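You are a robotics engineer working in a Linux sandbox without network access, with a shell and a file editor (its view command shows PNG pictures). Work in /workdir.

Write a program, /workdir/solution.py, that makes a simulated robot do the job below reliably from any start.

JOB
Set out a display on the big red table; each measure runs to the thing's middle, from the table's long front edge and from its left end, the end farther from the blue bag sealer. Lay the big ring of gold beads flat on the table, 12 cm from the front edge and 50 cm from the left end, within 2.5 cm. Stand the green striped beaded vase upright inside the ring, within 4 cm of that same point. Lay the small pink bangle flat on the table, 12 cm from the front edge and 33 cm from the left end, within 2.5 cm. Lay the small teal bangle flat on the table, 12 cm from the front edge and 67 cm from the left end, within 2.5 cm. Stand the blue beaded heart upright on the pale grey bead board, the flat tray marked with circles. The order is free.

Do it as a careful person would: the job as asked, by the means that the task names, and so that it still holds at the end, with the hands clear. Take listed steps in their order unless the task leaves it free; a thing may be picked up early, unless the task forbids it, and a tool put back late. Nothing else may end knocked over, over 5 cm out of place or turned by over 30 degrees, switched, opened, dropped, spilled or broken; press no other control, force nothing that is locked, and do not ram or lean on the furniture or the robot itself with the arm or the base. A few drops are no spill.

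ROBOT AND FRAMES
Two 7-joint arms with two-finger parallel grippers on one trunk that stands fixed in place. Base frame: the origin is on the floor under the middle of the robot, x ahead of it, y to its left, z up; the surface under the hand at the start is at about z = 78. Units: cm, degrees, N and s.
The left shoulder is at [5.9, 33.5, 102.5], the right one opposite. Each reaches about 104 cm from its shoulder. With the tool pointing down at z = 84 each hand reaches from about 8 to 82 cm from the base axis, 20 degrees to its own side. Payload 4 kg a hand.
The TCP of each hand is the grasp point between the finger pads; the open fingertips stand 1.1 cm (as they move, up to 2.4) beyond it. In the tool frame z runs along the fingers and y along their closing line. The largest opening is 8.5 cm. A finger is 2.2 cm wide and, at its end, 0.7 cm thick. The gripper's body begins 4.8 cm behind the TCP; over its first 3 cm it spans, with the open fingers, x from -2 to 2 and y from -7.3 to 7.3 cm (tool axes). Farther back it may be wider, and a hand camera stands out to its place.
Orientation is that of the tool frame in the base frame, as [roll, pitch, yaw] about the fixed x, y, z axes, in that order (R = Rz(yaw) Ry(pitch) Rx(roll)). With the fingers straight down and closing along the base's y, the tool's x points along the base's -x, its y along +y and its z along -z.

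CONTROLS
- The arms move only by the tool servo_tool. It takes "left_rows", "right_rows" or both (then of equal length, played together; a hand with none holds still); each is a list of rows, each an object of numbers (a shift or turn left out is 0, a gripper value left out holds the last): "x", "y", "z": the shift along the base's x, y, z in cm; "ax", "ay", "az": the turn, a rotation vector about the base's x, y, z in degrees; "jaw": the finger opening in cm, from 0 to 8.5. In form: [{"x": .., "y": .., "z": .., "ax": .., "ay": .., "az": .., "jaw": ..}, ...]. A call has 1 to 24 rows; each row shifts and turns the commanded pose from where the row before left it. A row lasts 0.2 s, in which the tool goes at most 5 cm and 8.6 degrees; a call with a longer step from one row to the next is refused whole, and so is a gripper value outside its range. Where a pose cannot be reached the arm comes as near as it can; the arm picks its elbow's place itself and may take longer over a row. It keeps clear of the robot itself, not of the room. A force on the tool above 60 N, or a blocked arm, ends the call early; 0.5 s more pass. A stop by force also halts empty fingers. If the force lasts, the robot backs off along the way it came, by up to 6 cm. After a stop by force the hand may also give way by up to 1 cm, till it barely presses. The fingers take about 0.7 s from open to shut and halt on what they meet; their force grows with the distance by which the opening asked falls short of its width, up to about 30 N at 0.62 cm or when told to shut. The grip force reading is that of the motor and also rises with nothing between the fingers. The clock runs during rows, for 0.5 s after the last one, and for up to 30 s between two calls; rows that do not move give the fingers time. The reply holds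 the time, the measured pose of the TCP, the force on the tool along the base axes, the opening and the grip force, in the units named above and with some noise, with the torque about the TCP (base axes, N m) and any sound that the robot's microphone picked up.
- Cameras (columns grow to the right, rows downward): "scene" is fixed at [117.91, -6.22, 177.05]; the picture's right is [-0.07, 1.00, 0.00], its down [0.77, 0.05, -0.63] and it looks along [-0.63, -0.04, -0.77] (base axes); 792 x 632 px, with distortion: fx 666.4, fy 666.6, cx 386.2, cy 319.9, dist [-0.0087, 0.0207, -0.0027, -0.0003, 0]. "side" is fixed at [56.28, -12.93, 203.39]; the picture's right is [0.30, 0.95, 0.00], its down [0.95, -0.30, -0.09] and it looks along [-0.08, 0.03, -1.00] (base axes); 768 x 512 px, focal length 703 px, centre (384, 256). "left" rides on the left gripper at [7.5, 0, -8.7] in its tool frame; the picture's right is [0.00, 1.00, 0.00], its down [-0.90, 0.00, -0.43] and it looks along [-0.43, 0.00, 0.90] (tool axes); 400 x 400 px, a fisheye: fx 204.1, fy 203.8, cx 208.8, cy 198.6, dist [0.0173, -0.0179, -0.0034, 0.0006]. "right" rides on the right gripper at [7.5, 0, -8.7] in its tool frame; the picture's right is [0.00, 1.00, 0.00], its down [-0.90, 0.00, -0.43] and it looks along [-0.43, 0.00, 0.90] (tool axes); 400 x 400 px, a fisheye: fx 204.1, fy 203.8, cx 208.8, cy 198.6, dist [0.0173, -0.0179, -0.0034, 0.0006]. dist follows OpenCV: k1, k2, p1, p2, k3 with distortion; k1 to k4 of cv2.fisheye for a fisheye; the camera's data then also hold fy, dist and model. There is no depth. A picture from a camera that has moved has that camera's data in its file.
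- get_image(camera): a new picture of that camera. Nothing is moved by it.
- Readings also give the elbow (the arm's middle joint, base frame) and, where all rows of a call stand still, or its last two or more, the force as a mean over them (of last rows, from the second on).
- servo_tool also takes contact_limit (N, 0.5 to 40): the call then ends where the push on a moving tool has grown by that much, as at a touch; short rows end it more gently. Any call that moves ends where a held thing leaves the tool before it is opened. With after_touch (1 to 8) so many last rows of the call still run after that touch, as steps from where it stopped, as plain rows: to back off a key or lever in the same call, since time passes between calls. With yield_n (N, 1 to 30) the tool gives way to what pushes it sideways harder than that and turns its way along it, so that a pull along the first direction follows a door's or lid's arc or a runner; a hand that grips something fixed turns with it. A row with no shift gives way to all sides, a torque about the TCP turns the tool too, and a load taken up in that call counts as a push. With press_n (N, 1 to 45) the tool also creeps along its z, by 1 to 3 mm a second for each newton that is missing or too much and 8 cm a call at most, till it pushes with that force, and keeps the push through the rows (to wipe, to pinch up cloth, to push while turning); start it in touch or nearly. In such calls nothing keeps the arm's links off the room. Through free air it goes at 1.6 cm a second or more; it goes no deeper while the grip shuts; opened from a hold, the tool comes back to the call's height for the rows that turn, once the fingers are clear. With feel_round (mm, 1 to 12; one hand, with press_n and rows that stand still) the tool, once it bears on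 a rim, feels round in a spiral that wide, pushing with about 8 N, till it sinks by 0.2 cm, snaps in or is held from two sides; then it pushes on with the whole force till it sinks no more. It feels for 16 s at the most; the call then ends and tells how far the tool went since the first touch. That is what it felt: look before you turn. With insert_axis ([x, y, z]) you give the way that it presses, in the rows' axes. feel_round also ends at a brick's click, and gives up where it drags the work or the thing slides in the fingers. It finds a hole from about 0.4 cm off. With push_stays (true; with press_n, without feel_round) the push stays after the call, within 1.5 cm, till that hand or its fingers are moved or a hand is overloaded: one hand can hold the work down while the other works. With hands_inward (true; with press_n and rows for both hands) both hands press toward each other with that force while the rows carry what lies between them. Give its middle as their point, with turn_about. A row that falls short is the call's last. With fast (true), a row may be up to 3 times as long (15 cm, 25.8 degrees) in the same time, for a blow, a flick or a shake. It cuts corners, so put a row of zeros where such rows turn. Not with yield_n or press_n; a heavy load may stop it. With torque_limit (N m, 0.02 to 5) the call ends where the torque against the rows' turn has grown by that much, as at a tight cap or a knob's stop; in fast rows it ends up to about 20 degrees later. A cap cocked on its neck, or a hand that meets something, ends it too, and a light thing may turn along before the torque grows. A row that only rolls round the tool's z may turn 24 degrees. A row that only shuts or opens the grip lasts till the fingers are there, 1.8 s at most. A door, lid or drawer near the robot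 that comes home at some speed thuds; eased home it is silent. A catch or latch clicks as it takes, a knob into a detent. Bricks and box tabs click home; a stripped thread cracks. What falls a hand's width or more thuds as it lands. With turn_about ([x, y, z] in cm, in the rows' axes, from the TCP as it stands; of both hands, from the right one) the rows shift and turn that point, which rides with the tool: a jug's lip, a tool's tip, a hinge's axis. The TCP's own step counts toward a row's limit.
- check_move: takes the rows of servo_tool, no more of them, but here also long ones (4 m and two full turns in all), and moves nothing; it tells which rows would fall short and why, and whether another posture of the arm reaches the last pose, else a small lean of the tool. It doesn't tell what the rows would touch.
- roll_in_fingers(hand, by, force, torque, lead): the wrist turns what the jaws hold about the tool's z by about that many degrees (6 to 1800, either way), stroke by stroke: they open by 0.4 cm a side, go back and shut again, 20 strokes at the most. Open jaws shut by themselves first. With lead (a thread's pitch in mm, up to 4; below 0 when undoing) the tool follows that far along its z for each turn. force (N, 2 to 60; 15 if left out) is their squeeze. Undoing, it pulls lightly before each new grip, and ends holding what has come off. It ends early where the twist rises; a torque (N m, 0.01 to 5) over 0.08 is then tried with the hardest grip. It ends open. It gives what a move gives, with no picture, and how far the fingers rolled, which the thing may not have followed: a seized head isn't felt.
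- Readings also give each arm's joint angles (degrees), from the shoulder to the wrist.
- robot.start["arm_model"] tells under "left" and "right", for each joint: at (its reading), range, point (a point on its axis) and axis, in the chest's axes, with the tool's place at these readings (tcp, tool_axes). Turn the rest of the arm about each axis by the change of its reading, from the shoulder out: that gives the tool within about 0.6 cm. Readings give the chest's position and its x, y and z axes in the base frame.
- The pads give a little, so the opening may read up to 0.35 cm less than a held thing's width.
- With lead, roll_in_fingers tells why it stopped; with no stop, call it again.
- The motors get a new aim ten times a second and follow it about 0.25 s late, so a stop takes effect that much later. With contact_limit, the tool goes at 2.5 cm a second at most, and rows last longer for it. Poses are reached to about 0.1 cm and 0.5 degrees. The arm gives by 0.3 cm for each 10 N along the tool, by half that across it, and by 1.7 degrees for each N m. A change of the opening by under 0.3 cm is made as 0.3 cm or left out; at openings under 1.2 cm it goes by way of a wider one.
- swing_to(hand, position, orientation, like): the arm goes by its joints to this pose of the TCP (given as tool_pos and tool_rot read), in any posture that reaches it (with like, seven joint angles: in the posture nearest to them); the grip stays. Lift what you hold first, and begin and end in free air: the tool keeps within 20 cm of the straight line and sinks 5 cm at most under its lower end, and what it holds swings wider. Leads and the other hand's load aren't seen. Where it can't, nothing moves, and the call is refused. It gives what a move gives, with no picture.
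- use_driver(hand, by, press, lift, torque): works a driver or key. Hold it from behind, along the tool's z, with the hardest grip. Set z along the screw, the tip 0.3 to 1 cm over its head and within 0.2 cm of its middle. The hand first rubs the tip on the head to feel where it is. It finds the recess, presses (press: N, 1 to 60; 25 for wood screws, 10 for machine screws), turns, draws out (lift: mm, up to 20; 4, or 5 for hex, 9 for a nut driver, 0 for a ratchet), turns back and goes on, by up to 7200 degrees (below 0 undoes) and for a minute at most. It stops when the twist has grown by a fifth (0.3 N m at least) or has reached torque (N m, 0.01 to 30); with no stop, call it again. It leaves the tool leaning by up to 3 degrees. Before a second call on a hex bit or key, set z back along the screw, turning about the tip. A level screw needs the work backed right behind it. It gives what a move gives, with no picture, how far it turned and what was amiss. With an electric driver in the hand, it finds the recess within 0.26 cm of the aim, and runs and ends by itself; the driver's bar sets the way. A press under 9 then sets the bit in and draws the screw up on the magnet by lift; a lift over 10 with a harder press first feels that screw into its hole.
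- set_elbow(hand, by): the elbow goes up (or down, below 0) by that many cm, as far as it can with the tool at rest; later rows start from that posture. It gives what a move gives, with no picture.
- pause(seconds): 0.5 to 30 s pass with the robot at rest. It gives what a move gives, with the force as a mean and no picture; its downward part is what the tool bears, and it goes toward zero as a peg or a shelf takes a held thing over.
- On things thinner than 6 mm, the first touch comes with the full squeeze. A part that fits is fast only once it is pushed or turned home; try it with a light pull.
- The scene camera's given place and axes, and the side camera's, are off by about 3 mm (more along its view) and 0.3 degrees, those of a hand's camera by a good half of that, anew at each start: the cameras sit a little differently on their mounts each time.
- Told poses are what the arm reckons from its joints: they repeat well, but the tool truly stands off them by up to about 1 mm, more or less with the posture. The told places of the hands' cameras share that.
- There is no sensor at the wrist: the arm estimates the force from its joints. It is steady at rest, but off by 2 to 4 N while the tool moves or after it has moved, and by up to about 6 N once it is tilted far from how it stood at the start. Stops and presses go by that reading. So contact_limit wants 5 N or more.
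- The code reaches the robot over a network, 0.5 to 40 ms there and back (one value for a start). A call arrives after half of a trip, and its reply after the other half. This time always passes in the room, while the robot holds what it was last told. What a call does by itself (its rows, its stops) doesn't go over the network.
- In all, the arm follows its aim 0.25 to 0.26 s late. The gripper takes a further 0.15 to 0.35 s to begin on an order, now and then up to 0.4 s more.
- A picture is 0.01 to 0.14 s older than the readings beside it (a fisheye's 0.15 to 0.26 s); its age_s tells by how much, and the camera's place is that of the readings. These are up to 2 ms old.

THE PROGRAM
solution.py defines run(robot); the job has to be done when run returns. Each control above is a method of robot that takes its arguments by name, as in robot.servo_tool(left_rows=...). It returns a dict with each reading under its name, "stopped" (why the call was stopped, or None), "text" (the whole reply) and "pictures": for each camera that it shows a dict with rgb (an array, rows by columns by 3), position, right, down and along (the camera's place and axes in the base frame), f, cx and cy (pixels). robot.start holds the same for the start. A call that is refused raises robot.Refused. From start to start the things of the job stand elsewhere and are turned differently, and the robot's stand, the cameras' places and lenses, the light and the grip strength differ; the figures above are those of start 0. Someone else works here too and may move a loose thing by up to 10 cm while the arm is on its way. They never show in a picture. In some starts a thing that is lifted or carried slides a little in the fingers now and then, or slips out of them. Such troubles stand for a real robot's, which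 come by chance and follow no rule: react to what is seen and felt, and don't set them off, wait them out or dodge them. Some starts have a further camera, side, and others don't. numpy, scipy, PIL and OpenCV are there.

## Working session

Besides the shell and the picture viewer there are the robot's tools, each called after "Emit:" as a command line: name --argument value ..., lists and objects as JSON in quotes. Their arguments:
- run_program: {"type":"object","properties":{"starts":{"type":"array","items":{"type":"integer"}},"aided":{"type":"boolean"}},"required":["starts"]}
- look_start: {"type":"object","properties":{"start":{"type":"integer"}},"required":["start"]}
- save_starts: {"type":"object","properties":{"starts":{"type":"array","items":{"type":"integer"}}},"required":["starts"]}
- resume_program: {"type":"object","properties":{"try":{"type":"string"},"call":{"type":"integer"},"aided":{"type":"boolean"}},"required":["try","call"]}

Start 0 reads:
clock: 0.0
left_tool_pos: [40.79, 21.18, 114.75]
left_tool_rot: [-180.0, -0.1, 180.0]
left_contact_force: [0.0, 0.0, 0.0]
left_ft_torque: [0.0, 0.0, 0.0]
left_opening: 8.52
left_gripper_force: 0.2
left_joint angles: [-15.2, 10.7, -42.2, 78.9, 7.2, 93.2, 153.8]
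left_elbow: [13.01, 35.6, 143.91]
right_tool_pos: [40.65, -21.44, 112.25]
right_tool_rot: [180.0, 0.0, -180.0]
right_contact_force: [0.0, 0.0, 0.0]
right_ft_torque: [0.0, 0.0, 0.0]
right_opening: 8.52
right_gripper_force: 0.1
right_joint angles: [-32.7, 17.1, -69.1, 83.5, 16.0, 90.3, 144.6]
right_elbow: [15.4, -40.19, 142.91]
chest position: [0.0, -0.0, 102.48]
chest axes: [[1.0, -0.0002, 0.0], [0.0002, 1.0, 0.0], [0.0, 0.0, 1.0]]
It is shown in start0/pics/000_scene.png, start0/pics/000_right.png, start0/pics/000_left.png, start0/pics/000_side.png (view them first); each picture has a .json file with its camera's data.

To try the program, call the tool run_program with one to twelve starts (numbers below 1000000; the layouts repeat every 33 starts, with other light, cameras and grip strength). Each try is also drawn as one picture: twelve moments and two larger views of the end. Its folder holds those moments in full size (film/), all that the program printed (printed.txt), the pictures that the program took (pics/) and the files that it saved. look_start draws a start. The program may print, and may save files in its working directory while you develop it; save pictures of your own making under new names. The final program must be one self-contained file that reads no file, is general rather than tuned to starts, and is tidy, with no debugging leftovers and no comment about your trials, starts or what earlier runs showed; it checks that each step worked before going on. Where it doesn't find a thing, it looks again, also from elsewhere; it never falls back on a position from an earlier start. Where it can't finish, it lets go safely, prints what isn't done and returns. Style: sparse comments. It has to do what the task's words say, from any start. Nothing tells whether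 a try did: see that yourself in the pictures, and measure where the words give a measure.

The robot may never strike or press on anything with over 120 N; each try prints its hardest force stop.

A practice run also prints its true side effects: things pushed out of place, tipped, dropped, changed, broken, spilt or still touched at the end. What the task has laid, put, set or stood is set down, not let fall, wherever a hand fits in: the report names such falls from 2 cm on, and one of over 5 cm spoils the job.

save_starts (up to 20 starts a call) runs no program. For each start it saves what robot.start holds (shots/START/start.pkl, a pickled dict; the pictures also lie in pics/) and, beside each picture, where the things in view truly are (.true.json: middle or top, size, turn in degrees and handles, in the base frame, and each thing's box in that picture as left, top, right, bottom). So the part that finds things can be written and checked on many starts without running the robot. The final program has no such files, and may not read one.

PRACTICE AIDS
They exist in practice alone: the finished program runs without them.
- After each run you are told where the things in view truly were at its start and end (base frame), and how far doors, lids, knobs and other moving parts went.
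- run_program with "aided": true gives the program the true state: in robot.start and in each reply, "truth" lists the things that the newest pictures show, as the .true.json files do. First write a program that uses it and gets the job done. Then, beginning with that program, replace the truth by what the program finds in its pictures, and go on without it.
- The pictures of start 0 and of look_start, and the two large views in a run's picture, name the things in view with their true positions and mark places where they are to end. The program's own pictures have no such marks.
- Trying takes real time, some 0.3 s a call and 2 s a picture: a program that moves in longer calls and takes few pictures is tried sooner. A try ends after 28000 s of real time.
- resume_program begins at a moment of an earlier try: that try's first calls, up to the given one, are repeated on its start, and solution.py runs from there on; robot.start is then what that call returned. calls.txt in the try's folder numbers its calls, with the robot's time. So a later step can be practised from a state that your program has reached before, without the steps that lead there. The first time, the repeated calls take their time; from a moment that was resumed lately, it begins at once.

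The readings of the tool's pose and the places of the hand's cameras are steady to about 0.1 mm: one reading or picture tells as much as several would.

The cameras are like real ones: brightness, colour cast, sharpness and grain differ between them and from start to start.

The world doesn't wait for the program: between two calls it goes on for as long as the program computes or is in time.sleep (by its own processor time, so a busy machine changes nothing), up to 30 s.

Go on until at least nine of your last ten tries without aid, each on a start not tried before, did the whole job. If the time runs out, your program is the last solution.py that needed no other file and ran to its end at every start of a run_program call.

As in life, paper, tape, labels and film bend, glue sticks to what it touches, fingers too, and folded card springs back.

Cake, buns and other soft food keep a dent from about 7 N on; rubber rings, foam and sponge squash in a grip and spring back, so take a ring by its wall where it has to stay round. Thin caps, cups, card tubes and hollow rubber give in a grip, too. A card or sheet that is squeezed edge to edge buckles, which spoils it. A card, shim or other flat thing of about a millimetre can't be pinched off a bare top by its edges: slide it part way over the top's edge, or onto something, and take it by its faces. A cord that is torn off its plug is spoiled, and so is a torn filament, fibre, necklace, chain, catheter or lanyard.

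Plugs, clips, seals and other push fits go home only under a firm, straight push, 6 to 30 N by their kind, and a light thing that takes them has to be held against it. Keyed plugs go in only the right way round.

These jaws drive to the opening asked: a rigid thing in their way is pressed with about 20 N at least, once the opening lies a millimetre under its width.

```bash
cd /workdir; ls -laR . | head -50; for f in start0/pics/*.json; do echo $f; cat $f; echo; done; nproc; free -g; python3 -V; pip list 2>/dev/null
```

```text
.:
total 16
drwxr-xr-x  4 agent agent 4096 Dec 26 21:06 .
drwxr-xr-x 22 root  root  4096 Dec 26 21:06 ..
drwxr-xr-x  2 agent agent 4096 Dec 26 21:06 pics
drwxr-xr-x  3 agent agent 4096 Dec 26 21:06 start0

./pics:
total 8
drwxr-xr-x 2 agent agent 4096 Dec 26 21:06 .
drwxr-xr-x 4 agent agent 4096 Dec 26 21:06 ..

./start0:
total 12
drwxr-xr-x 3 agent agent 4096 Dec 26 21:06 .
drwxr-xr-x 4 agent agent 4096 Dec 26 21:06 ..
drwxr-xr-x 2 agent agent 4096 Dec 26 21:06 pics

./start0/pics:
total 1724
drwxr-xr-x 2 agent agent   4096 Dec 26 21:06 .
drwxr-xr-x 3 agent agent   4096 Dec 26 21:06 ..
-rw-r--r-- 1 agent agent    271 Jan  1  1970 000_left.json
-rw-r--r-- 1 agent agent 258939 Jan  1  1970 000_left.png
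-rw-r--r-- 1 agent agent    271 Jan  1  1970 000_right.json
-rw-r--r-- 1 agent agent 251281 Jan  1  1970 000_right.png
-rw-r--r-- 1 agent agent    276 Jan  1  1970 000_scene.json
-rw-r--r-- 1 agent agent 644844 Jan  1  1970 000_scene.png
-rw-r--r-- 1 agent agent    195 Jan  1  1970 000_side.json
-rw-r--r-- 1 agent agent 576174 Jan  1  1970 000_side.png
start0/pics/000_left.json
{"position": [33.34, 21.13, 123.44], "right": [-0.0018, 1.0, -0.0002], "down": [0.9037, 0.0017, 0.4281], "along": [0.4281, 0.0006, -0.9037], "f": 204.1, "cx": 208.8, "cy": 198.6, "fy": 203.8, "dist": [0.0173, -0.0179, -0.0034, 0.0006], "model": "fisheye", "age_s": 0.239}
start0/pics/000_right.json
{"position": [33.11, -21.39, 121.0], "right": [-0.001, 1.0, -0.0012], "down": [0.9035, 0.0014, 0.4285], "along": [0.4285, -0.0007, -0.9035], "f": 204.1, "cx": 208.8, "cy": 198.6, "fy": 203.8, "dist": [0.0173, -0.0179, -0.0034, 0.0006], "model": "fisheye", "age_s": 0.203}
start0/pics/000_scene.json
{"position": [117.91, -6.22, 177.05], "right": [-0.0695, 0.9976, 0.0], "down": [0.771, 0.0537, -0.6346], "along": [-0.6331, -0.0441, -0.7728], "f": 666.4, "cx": 386.2, "cy": 319.9, "fy": 666.6, "dist": [-0.0087, 0.0207, -0.0027, -0.0003, 0], "model": "radial", "age_s": 0.096}
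start0/pics/000_side.json
{"position": [56.28, -12.93, 203.39], "right": [0.3043, 0.9526, 0.0], "down": [0.949, -0.3031, -0.0873], "along": [-0.0831, 0.0266, -0.9962], "f": 703.4, "cx": 384.0, "cy": 256.0, "age_s": 0.082}
2
               total        used        free      shared  buff/cache   available
Mem:               3           0           3           0           0           3
Swap:              0           0           0
Python 3.13.15
```

View /workdir/start0/pics/000_scene.png

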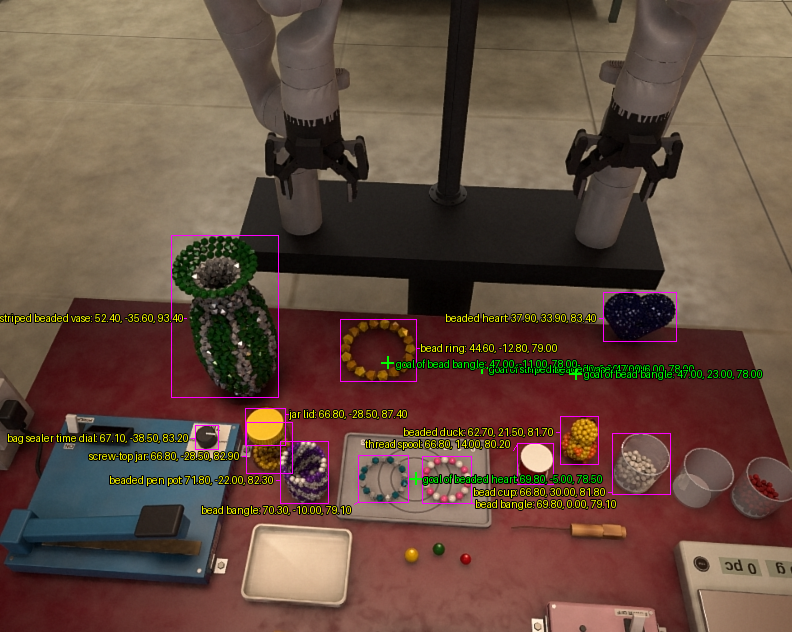

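View /workdir/start0/pics/000_side.png

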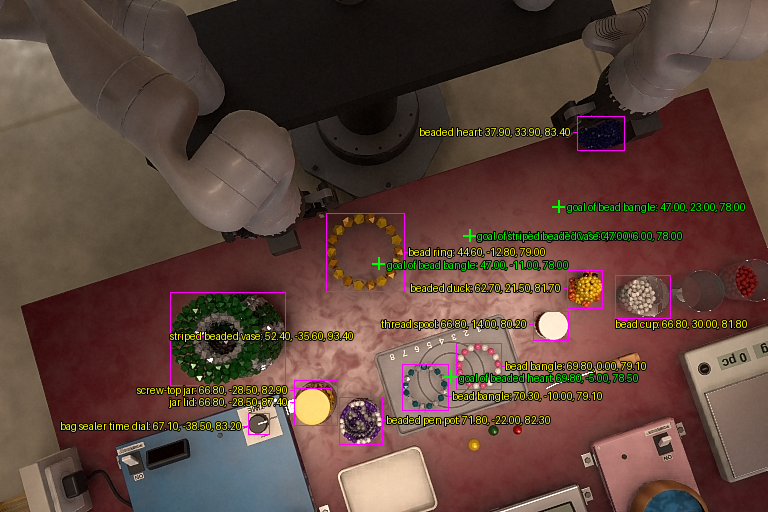

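View /workdir/start0/pics/000_left.png

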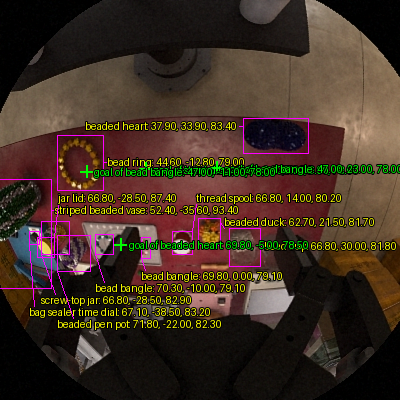

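View /workdir/start0/pics/000_right.png

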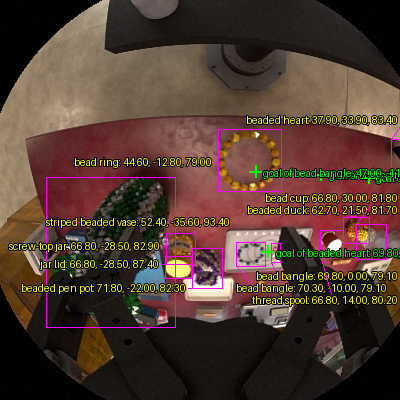

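Emit:
save_starts --starts '[0,1,2,3,4,5,6,7,8,9,10,11,12,13,14,15,16,17,18,19]'

```text
shots/0: start.pkl, pics/000_scene.true.json, pics/000_right.true.json, pics/000_left.true.json, pics/000_side.true.json
shots/1: start.pkl, pics/000_scene.true.json, pics/000_right.true.json, pics/000_left.true.json, pics/000_side.true.json
shots/2: start.pkl, pics/000_scene.true.json, pics/000_right.true.json, pics/000_left.true.json, pics/000_side.true.json
shots/3: start.pkl, pics/000_scene.true.json, pics/000_right.true.json, pics/000_left.true.json, pics/000_side.true.json
shots/4: start.pkl, pics/000_scene.true.json, pics/000_right.true.json, pics/000_left.true.json, pics/000_side.true.json
shots/5: start.pkl, pics/000_scene.true.json, pics/000_right.true.json, pics/000_left.true.json, pics/000_side.true.json
shots/6: start.pkl, pics/000_scene.true.json, pics/000_right.true.json, pics/000_left.true.json, pics/000_side.true.json
shots/7: start.pkl, pics/000_scene.true.json, pics/000_right.true.json, pics/000_left.true.json, pics/000_side.true.json
shots/8: start.pkl, pics/000_scene.true.json, pics/000_right.true.json, pics/000_left.true.json, pics/000_side.true.json
shots/9: start.pkl, pics/000_scene.true.json, pics/000_right.true.json, pics/000_left.true.json, pics/000_side.true.json
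shots/10: start.pkl, pics/000_scene.true.json, pics/000_right.true.json, pics/000_left.true.json, pics/000_side.true.json
shots/11: start.pkl, pics/000_scene.true.json, pics/000_right.true.json, pics/000_left.true.json, pics/000_side.true.json
shots/12: start.pkl, pics/000_scene.true.json, pics/000_right.true.json, pics/000_left.true.json, pics/000_side.true.json
shots/13: start.pkl, pics/000_scene.true.json, pics/000_right.true.json, pics/000_left.true.json, pics/000_side.true.json
shots/14: start.pkl, pics/000_scene.true.json, pics/000_right.true.json, pics/000_left.true.json, pics/000_side.true.json
shots/15: start.pkl, pics/000_scene.true.json, pics/000_right.true.json, pics/000_left.true.json, pics/000_side.true.json
shots/16: start.pkl, pics/000_scene.true.json, pics/000_right.true.json, pics/000_left.true.json, pics/000_side.true.json
shots/17: start.pkl, pics/000_scene.true.json, pics/000_right.true.json, pics/000_left.true.json, pics/000_side.true.json
shots/18: start.pkl, pics/000_scene.true.json, pics/000_right.true.json, pics/000_left.true.json, pics/000_side.true.json
shots/19: start.pkl, pics/000_scene.true.json, pics/000_right.true.json, pics/000_left.true.json, pics/000_side.true.json
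```

```bash
cd /workdir; ls -R shots | head -40; python3 -c "
import numpy, scipy, cv2, PIL; print(numpy.__version__, scipy.__version__, cv2.__version__, PIL.__version__)
import importlib
for m in ['matplotlib','sklearn','torch','skimage','mujoco']:
    try: importlib.import_module(m); print(m,'ok')
    except Exception as e: print(m,'no')
"
```

```text
shots:
0
1
10
11
12
13
14
15
16
17
18
19
2
3
4
5
6
7
8
9

shots/0:
pics
start.pkl

shots/0/pics:
000_left.json
000_left.png
000_left.true.json
000_right.json
000_right.png
000_right.true.json
000_scene.json
000_scene.png
000_scene.true.json
000_side.json
000_side.png
000_side.true.json

2.3.5 1.16.1 4.12.0 12.3.0
matplotlib no
sklearn no
torch no
skimage no
mujoco ok
```

Emit:
save_starts --starts '[20,21,22,23,24,25,26,27,28,29,30,31,32,33,34,35,36,37,38,39]'

```text
shots/20: start.pkl, pics/000_scene.true.json, pics/000_right.true.json, pics/000_left.true.json, pics/000_side.true.json
shots/21: start.pkl, pics/000_scene.true.json, pics/000_right.true.json, pics/000_left.true.json, pics/000_side.true.json
shots/22: start.pkl, pics/000_scene.true.json, pics/000_right.true.json, pics/000_left.true.json, pics/000_side.true.json
shots/23: start.pkl, pics/000_scene.true.json, pics/000_right.true.json, pics/000_left.true.json, pics/000_side.true.json
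shots/24: start.pkl, pics/000_scene.true.json, pics/000_right.true.json, pics/000_left.true.json, pics/000_side.true.json
shots/25: start.pkl, pics/000_scene.true.json, pics/000_right.true.json, pics/000_left.true.json, pics/000_side.true.json
shots/26: start.pkl, pics/000_scene.true.json, pics/000_right.true.json, pics/000_left.true.json, pics/000_side.true.json
shots/27: start.pkl, pics/000_scene.true.json, pics/000_right.true.json, pics/000_left.true.json, pics/000_side.true.json
shots/28: start.pkl, pics/000_scene.true.json, pics/000_right.true.json, pics/000_left.true.json, pics/000_side.true.json
shots/29: start.pkl, pics/000_scene.true.json, pics/000_right.true.json, pics/000_left.true.json, pics/000_side.true.json
shots/30: start.pkl, pics/000_scene.true.json, pics/000_right.true.json, pics/000_left.true.json, pics/000_side.true.json
shots/31: start.pkl, pics/000_scene.true.json, pics/000_right.true.json, pics/000_left.true.json, pics/000_side.true.json
shots/32: start.pkl, pics/000_scene.true.json, pics/000_right.true.json, pics/000_left.true.json, pics/000_side.true.json
shots/33: start.pkl, pics/000_scene.true.json, pics/000_right.true.json, pics/000_left.true.json, pics/000_side.true.json
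shots/34: start.pkl, pics/000_scene.true.json, pics/000_right.true.json, pics/000_left.true.json, pics/000_side.true.json
shots/35: start.pkl, pics/000_scene.true.json, pics/000_right.true.json, pics/000_left.true.json, pics/000_side.true.json
shots/36: start.pkl, pics/000_scene.true.json, pics/000_right.true.json, pics/000_left.true.json, pics/000_side.true.json
shots/37: start.pkl, pics/000_scene.true.json, pics/000_right.true.json, pics/000_left.true.json, pics/000_side.true.json
shots/38: start.pkl, pics/000_scene.true.json, pics/000_right.true.json, pics/000_left.true.json, pics/000_side.true.json
shots/39: start.pkl, pics/000_scene.true.json, pics/000_right.true.json, pics/000_left.true.json, pics/000_side.true.json
```

```bash
cd /workdir; cat shots/0/pics/000_scene.true.json; echo; python3 -c "
import pickle,pprint
d=pickle.load(open('shots/0/start.pkl','rb'))
for k,v in d.items():
    if k=='pictures':
        for c,p in v.items(): print(c,{a:(b if a!='rgb' else b.shape) for a,b in p.items()})
    else: print(k,repr(v))
"
```

```text
{"time_s": 0.0, "things": [{"name": "bead ring", "centre": [44.6, -12.8, 79.0], "size": [14.0, 13.8, 2.0], "yaw": -168.0, "tilt": 0, "foot_top_z": [78.0, 80.0], "box": [340, 319, 416, 381]}, {"name": "threading table front edge", "top": [47.5, -9.0, 78.0], "size": [112.0, 22.0], "yaw": -90.0}, {"name": "striped beaded vase", "centre": [52.4, -35.6, 93.4], "size": [13.6, 13.6, 30.7], "yaw": -55.0, "tilt": 0, "foot_top_z": [78.0, 108.7], "box": [171, 235, 278, 397]}, {"name": "bead bangle", "centre": [69.8, 0.0, 79.1], "size": [7.9, 8.0, 1.2], "yaw": -90.0, "tilt": 0, "foot_top_z": [78.5, 79.7], "box": [422, 456, 471, 503]}, {"name": "bead bangle", "centre": [70.3, -10.0, 79.1], "size": [7.9, 8.0, 1.2], "yaw": -90.0, "tilt": 0, "foot_top_z":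 [78.5, 79.7], "box": [358, 455, 408, 502]}, {"name": "beaded heart", "centre": [37.9, 33.9, 83.4], "size": [11.8, 5.4, 10.9], "yaw": -90.0, "tilt": 0, "foot_top_z": [78.0, 88.9], "box": [603, 292, 676, 341]}, {"name": "bead board", "top": [69.8, -5.0, 78.5], "size": [20.0, 12.0], "yaw": -90.0}, {"name": "jar lid", "centre": [66.8, -28.5, 87.4], "size": [5.8, 5.7, 1.5], "yaw": -90.0, "tilt": 0, "foot_top_z": [86.6, 88.1], "box": [245, 408, 285, 445]}, {"name": "beaded duck", "centre": [62.7, 21.5, 81.7], "size": [5.0, 5.9, 7.4], "yaw": -110.0, "tilt": 0, "foot_top_z": [78.0, 85.4], "box": [560, 416, 598, 464]}, {"name": "screw-top jar", "centre": [66.8, -28.5, 82.9], "size": [6.8, 6.8, 9.8], "yaw": -90.0, "tilt": 0, "foot_top_z": [78.0, 87.8], "box": [246, 422, 292, 473]}, {"name": "bag sealer time dial", "centre": [67.1, -38.5, 83.2], "handles": [[67.1, -38.5, 83.6]], "moves": "turns", "axis": [0.0, 0.0, -1.0], "pivot": [67.1, -38.5, 82.0], "now": 0.0, "shut_open": [0.0, 180.0], "box": [195, 425, 218, 449]}, {"name": "bead cup", "centre": [66.8, 30.0, 81.8], "size": [7.2, 7.0, 7.5], "yaw": -90.0, "tilt": 0, "foot_top_z": [78.0, 85.5], "box": [612, 433, 670, 494]}, {"name": "beaded pen pot", "centre": [71.8, -22.0, 82.3], "size": [7.0, 7.0, 8.5], "yaw": -90.0, "tilt": 0, "foot_top_z": [78.0, 86.5], "box": [280, 441, 328, 503]}, {"name": "thread spool", "centre": [66.8, 14.0, 80.2], "size": [5.0, 4.9, 4.5], "yaw": -90.0, "tilt": 0, "foot_top_z": [78.0, 82.5], "box": [517, 443, 553, 484]}]}
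stopped None
text 'clock: 0.0\nleft_tool_pos: [40.79, 21.18, 114.75]\nleft_tool_rot: [-180.0, -0.1, 180.0]\nleft_contact_force: [0.0, 0.0, 0.0]\nleft_ft_torque: [0.0, 0.0, 0.0]\nleft_opening: 8.52\nleft_gripper_force: 0.2\nleft_joint angles: [-15.2, 10.7, -42.2, 78.9, 7.2, 93.2, 153.8]\nleft_elbow: [13.01, 35.6, 143.91]\nright_tool_pos: [40.65, -21.44, 112.25]\nright_tool_rot: [180.0, 0.0, -180.0]\nright_contact_force: [0.0, 0.0, 0.0]\nright_ft_torque: [0.0, 0.0, 0.0]\nright_opening: 8.52\nright_gripper_force: 0.1\nright_joint angles: [-32.7, 17.1, -69.1, 83.5, 16.0, 90.3, 144.6]\nright_elbow: [15.4, -40.19, 142.91]\nchest position: [0.0, -0.0, 102.48]\nchest axes: [[1.0, -0.0002, 0.0], [0.0002, 1.0, 0.0], [0.0, 0.0, 1.0]]'
clock 0.0
left_tool_pos [40.79, 21.18, 114.75]
left_tool_rot [-180.0, -0.1, 180.0]
left_contact_force [0.0, 0.0, 0.0]
left_ft_torque [0.0, 0.0, 0.0]
left_opening 8.52
left_gripper_force 0.2
left_joint angles [-15.2, 10.7, -42.2, 78.9, 7.2, 93.2, 153.8]
left_elbow [13.01, 35.6, 143.91]
right_tool_pos [40.65, -21.44, 112.25]
right_tool_rot [180.0, 0.0, -180.0]
right_contact_force [0.0, 0.0, 0.0]
right_ft_torque [0.0, 0.0, 0.0]
right_opening 8.52
right_gripper_force 0.1
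right_joint angles [-32.7, 17.1, -69.1, 83.5, 16.0, 90.3, 144.6]
right_elbow [15.4, -40.19, 142.91]
chest position [0.0, -0.0, 102.48]
chest axes [[1.0, -0.0002, 0.0], [0.0002, 1.0, 0.0], [0.0, 0.0, 1.0]]
scene {'position': array([117.91,  -6.22, 177.05]), 'right': array([-0.0695,  0.9976,  0.    ]), 'down': array([ 0.771 ,  0.0537, -0.6346]), 'along': array([-0.6331, -0.0441, -0.7728]), 'f': 666.4, 'cx': 386.2, 'cy': 319.9, 'fy': 666.6, 'dist': array([-0.0087,  0.0207, -0.0027, -0.0003,  0.    ]), 'model': 'radial', 'age_s': 0.096, 'rgb': (632, 792, 3)}
right {'position': array([ 33.11, -21.39, 121.  ]), 'right': array([-0.001 ,  1.    , -0.0012]), 'down': array([0.9035, 0.0014, 0.4285]), 'along': array([ 4.285e-01, -7.000e-04, -9.035e-01]), 'f': 204.1, 'cx': 208.8, 'cy': 198.6, 'fy': 203.8, 'dist': array([ 0.0173, -0.0179, -0.0034,  0.0006]), 'model': 'fisheye', 'age_s': 0.203, 'rgb': (400, 400, 3)}
left {'position': array([ 33.34,  21.13, 123.44]), 'right': array([-1.8e-03,  1.0e+00, -2.0e-04]), 'down': array([0.9037, 0.0017, 0.4281]), 'along': array([ 4.281e-01,  6.000e-04, -9.037e-01]), 'f': 204.1, 'cx': 208.8, 'cy': 198.6, 'fy': 203.8, 'dist': array([ 0.0173, -0.0179, -0.0034,  0.0006]), 'model': 'fisheye', 'age_s': 0.239, 'rgb': (400, 400, 3)}
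side {'position': array([ 56.28, -12.93, 203.39]), 'right': array([0.3043, 0.9526, 0.    ]), 'down': array([ 0.949 , -0.3031, -0.0873]), 'along': array([-0.0831,  0.0266, -0.9962]), 'f': 703.4, 'cx': 384.0, 'cy': 256.0, 'age_s': 0.082, 'rgb': (512, 768, 3)}
arm_model {'left': {'at': [-15.18, 10.71, -42.24, 78.85, 7.2, 93.22, 153.78], 'range': [[-175.0, 175.0], [-126.0, 126.0], [-175.0, 175.0], [2.0, 145.0], [-175.0, 175.0], [-117.0, 117.0], [-175.0, 175.0]], 'point': [[6.0, 33.0, -12.84], [5.86, 33.52, 0.0], [9.47, 35.16, 20.67], [12.96, 35.61, 41.42], [31.35, 25.87, 42.65], [40.84, 21.19, 43.23], [40.81, 21.19, 26.49]], 'axis': [[0.0, 0.0, -1.0], [-0.2618, 0.9651, 0.0], [0.1793, 0.0486, 0.9826], [0.4436, 0.8875, -0.1249], [0.8962, -0.4402, 0.055], [0.4409, 0.8976, 0.0002], [-0.001, 0.0007, -1.0]], 'slides': [False, False, False, False, False, False, False], 'tcp': [40.8, 21.2, 12.28], 'tool_axes': [[-1.0, -0.001, 0.001], [-0.001, 1.0, 0.0007], [-0.001, 0.0007, -1.0]]}, 'right': {'at': [-32.72, 17.12, -69.12, 83.46, 15.96, 90.28, 144.57], 'range': [[-175.0, 175.0], [-126.0, 126.0], [-175.0, 175.0], [2.0, 145.0], [-175.0, 175.0], [-117.0, 117.0], [-175.0, 175.0]], 'point': [[6.0, -33.0, -12.84], [5.71, -33.45, 0.0], [10.58, -37.34, 20.11], [15.43, -40.19, 40.39], [32.05, -27.6, 40.66], [40.67, -21.44, 40.71], [40.66, -21.43, 23.96]], 'axis': [[0.0, 0.0, 1.0], [0.5406, 0.8413, 0.0], [-0.2477, 0.1592, -0.9557], [-0.5586, 0.7825, 0.2751], [-0.8147, -0.5799, -0.0046], [-0.5799, 0.8147, 0.0001], [0.0003, 0.0001, 1.0]], 'slides': [False, False, False, False, False, False, False], 'tcp': [40.65, -21.43, 9.76], 'tool_axes': [[-1.0, -0.0002, 0.0003], [-0.0002, 1.0, -0.0001], [-0.0003, -0.0001, -1.0]]}}
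```

```bash
cd /workdir; cat > common.py <<'E'
import pickle, json, glob, numpy as np, cv2
def load(s): return pickle.load(open(f'shots/{s}/start.pkl','rb'))
def truth(s):
    out={}
    for f in sorted(glob.glob(f'shots/{s}/pics/*.true.json')):
        for t in json.load(open(f))['things']:
            k=(t['name'],tuple(t.get('centre',t.get('top',[]))))
            out[k]=t
    return list(out.values())
def mont(ims,cols,fn,w=None):
    if w: ims=[cv2.resize(i,(w,int(i.shape[0]*w/i.shape[1])),interpolation=cv2.INTER_AREA) for i in ims]
    H=max(i.shape[0] for i in ims);W=max(i.shape[1] for i in ims)
    rows=(len(ims)+cols-1)//cols
    M=np.zeros((rows*H,cols*W,3),np.uint8)
    for k,i in enumerate(ims):
        if i.ndim==2: i=np.dstack([i]*3)
        M[k//cols*H:k//cols*H+i.shape[0],k%cols*W:k%cols*W+i.shape[1]]=i
    cv2.imwrite(fn,M[...,::-1])
E
mkdir -p v; python3 -c "
from common import *
for s in range(40):
    T=truth(s); d=load(s)
    print(s, 'side' in d['pictures'], d['pictures']['scene']['position'], d['left_tool_pos'], d['right_tool_pos'])
    for t in T:
        if t['name'] in ('bead ring','threading table front edge','striped beaded vase','bead bangle','beaded heart','bead board'):
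            print('    ',t['name'][:14],t.get('centre',t.get('top')),t['size'],t['yaw'],t.get('tilt'))
" | head -130
python3 -c "
from common import *
for b in range(0,36,12):
  ims=[]
  for s in range(b,b+12):
    im=load(s)['pictures']['scene']['rgb'].copy(); cv2.putText(im,str(s),(10,40),0,1.3,(255,255,0),3); ims.append(im)
  mont(ims,4,f'v/sc{b}.png',500)
"
```

```text
0 True [117.91  -6.22 177.05] [40.79, 21.18, 114.75] [40.65, -21.44, 112.25]
     bead ring [44.6, -12.8, 79.0] [14.0, 13.8, 2.0] -168.0 0
     threading tabl [47.5, -9.0, 78.0] [112.0, 22.0] -90.0 None
     striped beaded [52.4, -35.6, 93.4] [13.6, 13.6, 30.7] -55.0 0
     bead bangle [69.8, 0.0, 79.1] [7.9, 8.0, 1.2] -90.0 0
     bead bangle [70.3, -10.0, 79.1] [7.9, 8.0, 1.2] -90.0 0
     beaded heart [37.9, 33.9, 83.4] [11.8, 5.4, 10.9] -90.0 0
     bead board [69.8, -5.0, 78.5] [20.0, 12.0] -90.0 None
1 True [ 93.92  58.54 172.8 ] [44.3, 12.35, 107.54] [43.05, -16.22, 113.98]
     bead ring [57.3, -18.7, 79.0] [14.0, 13.8, 2.0] -4.0 0
     threading tabl [57.5, -9.0, 78.0] [112.0, 22.0] -90.0 None
     striped beaded [53.6, -64.4, 93.4] [13.6, 13.6, 30.7] 111.0 0
     bead bangle [81.4, 0.0, 79.1] [7.9, 8.0, 1.2] -90.0 0
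     bead bangle [81.9, -10.0, 79.1] [7.9, 8.0, 1.2] -90.0 0
     beaded heart [60.6, 35.5, 83.4] [11.8, 5.4, 10.9] 169.0 0
     bead board [81.4, -5.0, 78.5] [20.0, 12.0] -90.0 None
2 True [ 93.69  46.17 177.14] [41.63, 19.41, 116.1] [40.97, -20.87, 109.27]
     bead ring [43.0, -13.7, 79.0] [14.0, 13.8, 2.0] -74.0 0
     threading tabl [47.5, -9.0, 78.0] [112.0, 22.0] -90.0 None
     striped beaded [53.2, -63.0, 93.4] [13.6, 13.6, 30.7] -78.0 0
     bead bangle [71.6, 0.0, 79.1] [7.9, 8.0, 1.2] -90.0 0
     bead bangle [72.1, -10.0, 79.1] [7.9, 8.0, 1.2] -90.0 0
     beaded heart [48.4, 41.4, 83.4] [11.8, 5.4, 10.9] 62.0 0
     bead board [71.6, -5.0, 78.5] [20.0, 12.0] -90.0 None
3 True [ 97.99  47.84 177.46] [43.5, 14.78, 106.76] [40.83, -21.15, 114.46]
     bead ring [57.2, -19.0, 79.0] [14.0, 13.8, 2.0] 53.0 0
     threading tabl [52.5, -14.0, 78.0] [112.0, 22.0] -90.0 None
     striped beaded [56.3, -59.7, 93.4] [13.6, 13.6, 30.7] 175.0 0
     bead bangle [82.8, -5.0, 79.1] [7.9, 8.0, 1.2] -90.0 0
     bead bangle [83.3, -15.0, 79.1] [7.9, 8.0, 1.2] -90.0 0
     beaded heart [58.8, 37.2, 83.4] [11.8, 5.4, 10.9] 23.0 0
     bead board [82.8, -10.0, 78.5] [20.0, 12.0] -90.0 None
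4 True [102.15  27.94 181.57] [42.98, 16.26, 113.42] [42.31, -18.01, 113.45]
     bead ring [56.1, -16.0, 79.0] [14.0, 13.8, 2.0] -58.0 0
     threading tabl [52.5, -14.0, 78.0] [112.0, 22.0] -90.0 None
     striped beaded [45.9, -51.9, 93.4] [13.6, 13.6, 30.7] -5.0 0
     bead bangle [76.6, -5.0, 79.1] [7.9, 8.0, 1.2] -90.0 0
     bead bangle [77.1, -15.0, 79.1] [7.9, 8.0, 1.2] -90.0 0
     beaded heart [46.9, 36.1, 83.4] [11.8, 5.4, 10.9] -123.0 0
     bead board [76.6, -10.0, 78.5] [20.0, 12.0] -90.0 None
5 True [116.17   3.6  180.25] [41.44, 20.11, 108.86] [41.99, -18.75, 109.96]
     bead ring [44.2, -9.6, 79.0] [14.0, 13.8, 2.0] 54.0 0
     threading tabl [47.5, -9.0, 78.0] [112.0, 22.0] -90.0 None
     striped beaded [45.5, -37.6, 93.4] [13.6, 13.6, 30.7] -169.0 0
     bead bangle [75.0, 2.0, 79.1] [7.9, 8.0, 1.2] -90.0 0
     bead bangle [75.5, -8.0, 79.1] [7.9, 8.0, 1.2] -90.0 0
     beaded heart [43.0, 40.0, 83.4] [11.8, 5.4, 10.9] -162.0 0
     bead board [75.0, -3.0, 78.5] [20.0, 12.0] -90.0 None
6 True [120.72 -72.69 157.16] [44.97, 9.63, 108.99] [41.59, -19.63, 113.93]
     bead ring [45.8, -20.5, 79.0] [14.0, 13.8, 2.0] 91.0 0
     threading tabl [52.5, -14.0, 78.0] [112.0, 22.0] -90.0 None
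     striped beaded [54.7, -39.5, 93.4] [13.6, 13.6, 30.7] 31.0 0
     bead bangle [82.9, -5.0, 79.1] [7.9, 8.0, 1.2] -90.0 0
     bead bangle [83.4, -15.0, 79.1] [7.9, 8.0, 1.2] -90.0 0
     beaded heart [64.3, 28.3, 83.4] [11.8, 5.4, 10.9] 175.0 0
     bead board [82.9, -10.0, 78.5] [20.0, 12.0] -90.0 None
7 True [116.83  57.19 149.92] [35.06, 13.69, 115.94] [40.99, -20.83, 112.8]
     bead ring [47.1, -12.1, 79.0] [14.0, 13.8, 2.0] 109.0 0
     threading tabl [47.5, -9.0, 78.0] [112.0, 22.0] -90.0 None
     striped beaded [55.1, -40.2, 93.4] [13.6, 13.6, 30.7] -45.0 0
     bead bangle [75.0, 3.7, 79.1] [7.9, 8.0, 1.2] -90.0 0
     bead bangle [75.5, -6.3, 79.1] [7.9, 8.0, 1.2] -90.0 0
     beaded heart [56.0, 42.1, 83.4] [11.8, 5.4, 10.9] -151.0 0
     bead board [75.0, -1.3, 78.5] [20.0, 12.0] -90.0 None
8 True [ 90.66  37.27 183.37] [43.91, 13.61, 112.96] [46.81, -27.63, 107.57]
     bead ring [49.2, -11.6, 79.0] [14.0, 13.8, 2.0] -179.0 0
     threading tabl [52.5, -14.0, 78.0] [112.0, 22.0] -90.0 None
     striped beaded [51.5, -61.6, 93.4] [13.6, 13.6, 30.7] 136.0 0
     bead bangle [73.9, -5.0, 79.1] [7.9, 8.0, 1.2] -90.0 0
     bead bangle [74.4, -15.0, 79.1] [7.9, 8.0, 1.2] -90.0 0
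     beaded heart [52.9, 38.6, 83.4] [11.8, 5.4, 10.9] -44.0 0
     bead board [73.9, -10.0, 78.5] [20.0, 12.0] -90.0 None
     bead board [73.9, -10.0, 78.6] [24.0, 15.0, 1.2] -90.0 0
9 True [123.18 -33.75 175.56] [42.84, 16.55, 108.24] [42.57, -17.5, 110.32]
     bead ring [49.1, -9.8, 79.0] [14.0, 13.8, 2.0] -162.0 0
     threading tabl [47.5, -4.0, 78.0] [112.0, 22.0] -90.0 None
     striped beaded [46.5, -54.5, 93.4] [13.6, 13.6, 30.7] 72.0 0
     bead bangle [78.5, 5.0, 79.1] [7.9, 8.0, 1.2] -90.0 0
     bead bangle [79.0, -5.0, 79.1] [7.9, 8.0, 1.2] -90.0 0
     beaded heart [40.2, 42.9, 83.4] [11.8, 5.4, 10.9] 101.0 0
     bead board [78.5, 0.0, 78.5] [20.0, 12.0] -90.0 None
10 True [108.97  61.78 159.72] [40.98, 20.91, 114.37] [44.0, -13.35, 108.43]
     bead ring [52.5, -13.2, 79.0] [14.0, 13.8, 2.0] -137.0 0
     threading tabl [47.5, -4.0, 78.0] [112.0, 22.0] -90.0 None
     striped beaded [43.6, -40.9, 93.4] [13.6, 13.6, 30.7] -109.0 0
     bead bangle [79.5, 5.0, 79.1] [7.9, 8.0, 1.2] -90.0 0
     bead bangle [80.0, -5.0, 79.1] [7.9, 8.0, 1.2] -90.0 0
     beaded heart [44.5, 39.9, 83.4] [11.8, 5.4, 10.9] 180.0 0
     bead board [79.5, 0.0, 78.5] [20.0, 12.0] -90.0 None
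11 True [ 96.7   65.42 148.87] [42.97, 16.33, 113.28] [44.87, -30.59, 110.6]
     bead ring [42.3, -25.0, 79.0] [14.0, 13.8, 2.0] -33.0 0
     threading tabl [47.5, -14.0, 78.0] [112.0, 22.0] -90.0 None
     striped beaded [50.3, -53.1, 93.4] [13.6, 13.6, 30.7] 174.0 0
     bead bangle [70.4, -5.0, 79.1] [7.9, 8.0, 1.2] -90.0 0
     bead bangle [70.9, -15.0, 79.1] [7.9, 8.0, 1.2] -90.0 0
     beaded heart [57.6, 37.1, 83.4] [11.8, 5.4, 10.9] -89.0 0
     bead board [70.4, -10.0, 78.5] [20.0, 12.0] -90.0 None
12 True [109.67  23.15 183.3 ] [42.73, 17.05, 107.92] [35.04, -13.73, 115.74]
     bead ring [58.3, -8.1, 79.0] [14.0, 13.8, 2.0] -13.0 0
     threading tabl [47.5, -9.0, 78.0] [112.0, 22.0] -90.0 None
     striped beaded [46.5, -48.0, 93.4] [13.6, 13.6, 30.7] -67.0 0
     bead bangle [79.4, 0.0, 79.1] [7.9, 8.0, 1.2] -90.0 0
     bead bangle [79.9, -10.0, 79.1] [7.9, 8.0, 1.2] -90.0 0
     beaded heart [47.2, 40.4, 83.4] [11.8, 5.4, 10.9] 148.0 0
     bead board [79.4, -5.0, 78.5] [20.0, 12.0] -90.0 None
13 True [114.09  55.33 154.69] [35.97, 10.8, 114.41] [41.19, -20.42, 111.35]
     bead ring [54.0, -22.5, 79.0] [14.0, 13.8, 2.0] -24.0 0
     threading tabl [52.5, -14.0, 78.0] [112.0, 22.0] -90.0 None
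     striped beaded [49.9, -49.4, 93.4] [13.6, 13.6, 30.7] 114.0 0
     bead bangle [80.0, -2.2, 79.1] [7.9, 8.0, 1.2] -90.0 0
     bead bangle [80.5, -12.2, 79.1] [7.9, 8.0, 1.2] -90.0 0
     beaded heart [58.9, 38.5, 83.4] [11.8, 5.4, 10.9] -141.0 0
     bead board [80.0, -7.2, 78.5] [20.0, 12.0] -90.0 None
14 True [112.88  56.16 164.74] [35.31, 13.08, 115.06] [42.35, -17.75, 106.82]
     bead ring [58.0, -15.9, 79.0] [14.0, 13.8, 2.0] -15.0 0
     threading tabl [52.5, -4.0, 78.0] [112.0, 22.0] -90.0 None
     striped beaded [52.4, -57.7, 93.4] [13.6, 13.6, 30.7] 151.0 0
     bead bangle [75.2, 5.0, 79.1] [7.9, 8.0, 1.2] -90.0 0
     bead bangle [75.7, -5.0, 79.1] [7.9, 8.0, 1.2] -90.0 0
     beaded heart [47.0, 43.8, 83.4] [11.8, 5.4, 10.9] 179.0 0
     bead board [75.2, 0.0, 78.5] [20.0, 12.0] -90.0 None
15 True [111.16  44.44 166.77] [41.74, 19.31, 116.31] [43.59, -14.64, 113.16]
     bead ring [54.0, -7.7, 79.0] [14.0, 13.8, 2.0] 175.0 0
     threading tabl [47.5, -9.0, 78.0] [112.0, 22.0] -90.0 None
     striped beaded [42.8, -58.8, 93.4] [13.6, 13.6, 30.7] 21.0 0
     bead bangle [72.3, 0.0, 79.1] [7.9, 8.0, 1.2] -90.0 0
     bead bangle [72.8, -10.0, 79.1] [7.9, 8.0, 1.2] -90.0 0
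     beaded heart [58.7, 46.3, 83.4] [11.8, 5.4, 10.9] 136.0 0
     bead board [72.3, -5.0, 78.5] [20.0, 12.0] -90.0 None
16 True [ 84.63 -95.34 151.71] [41.2, 20.45, 108.41] [41.06, -20.62, 114.58]Exception ignored on flushing sys.stdout:
BrokenPipeError: [Errno 32] Broken pipe
```

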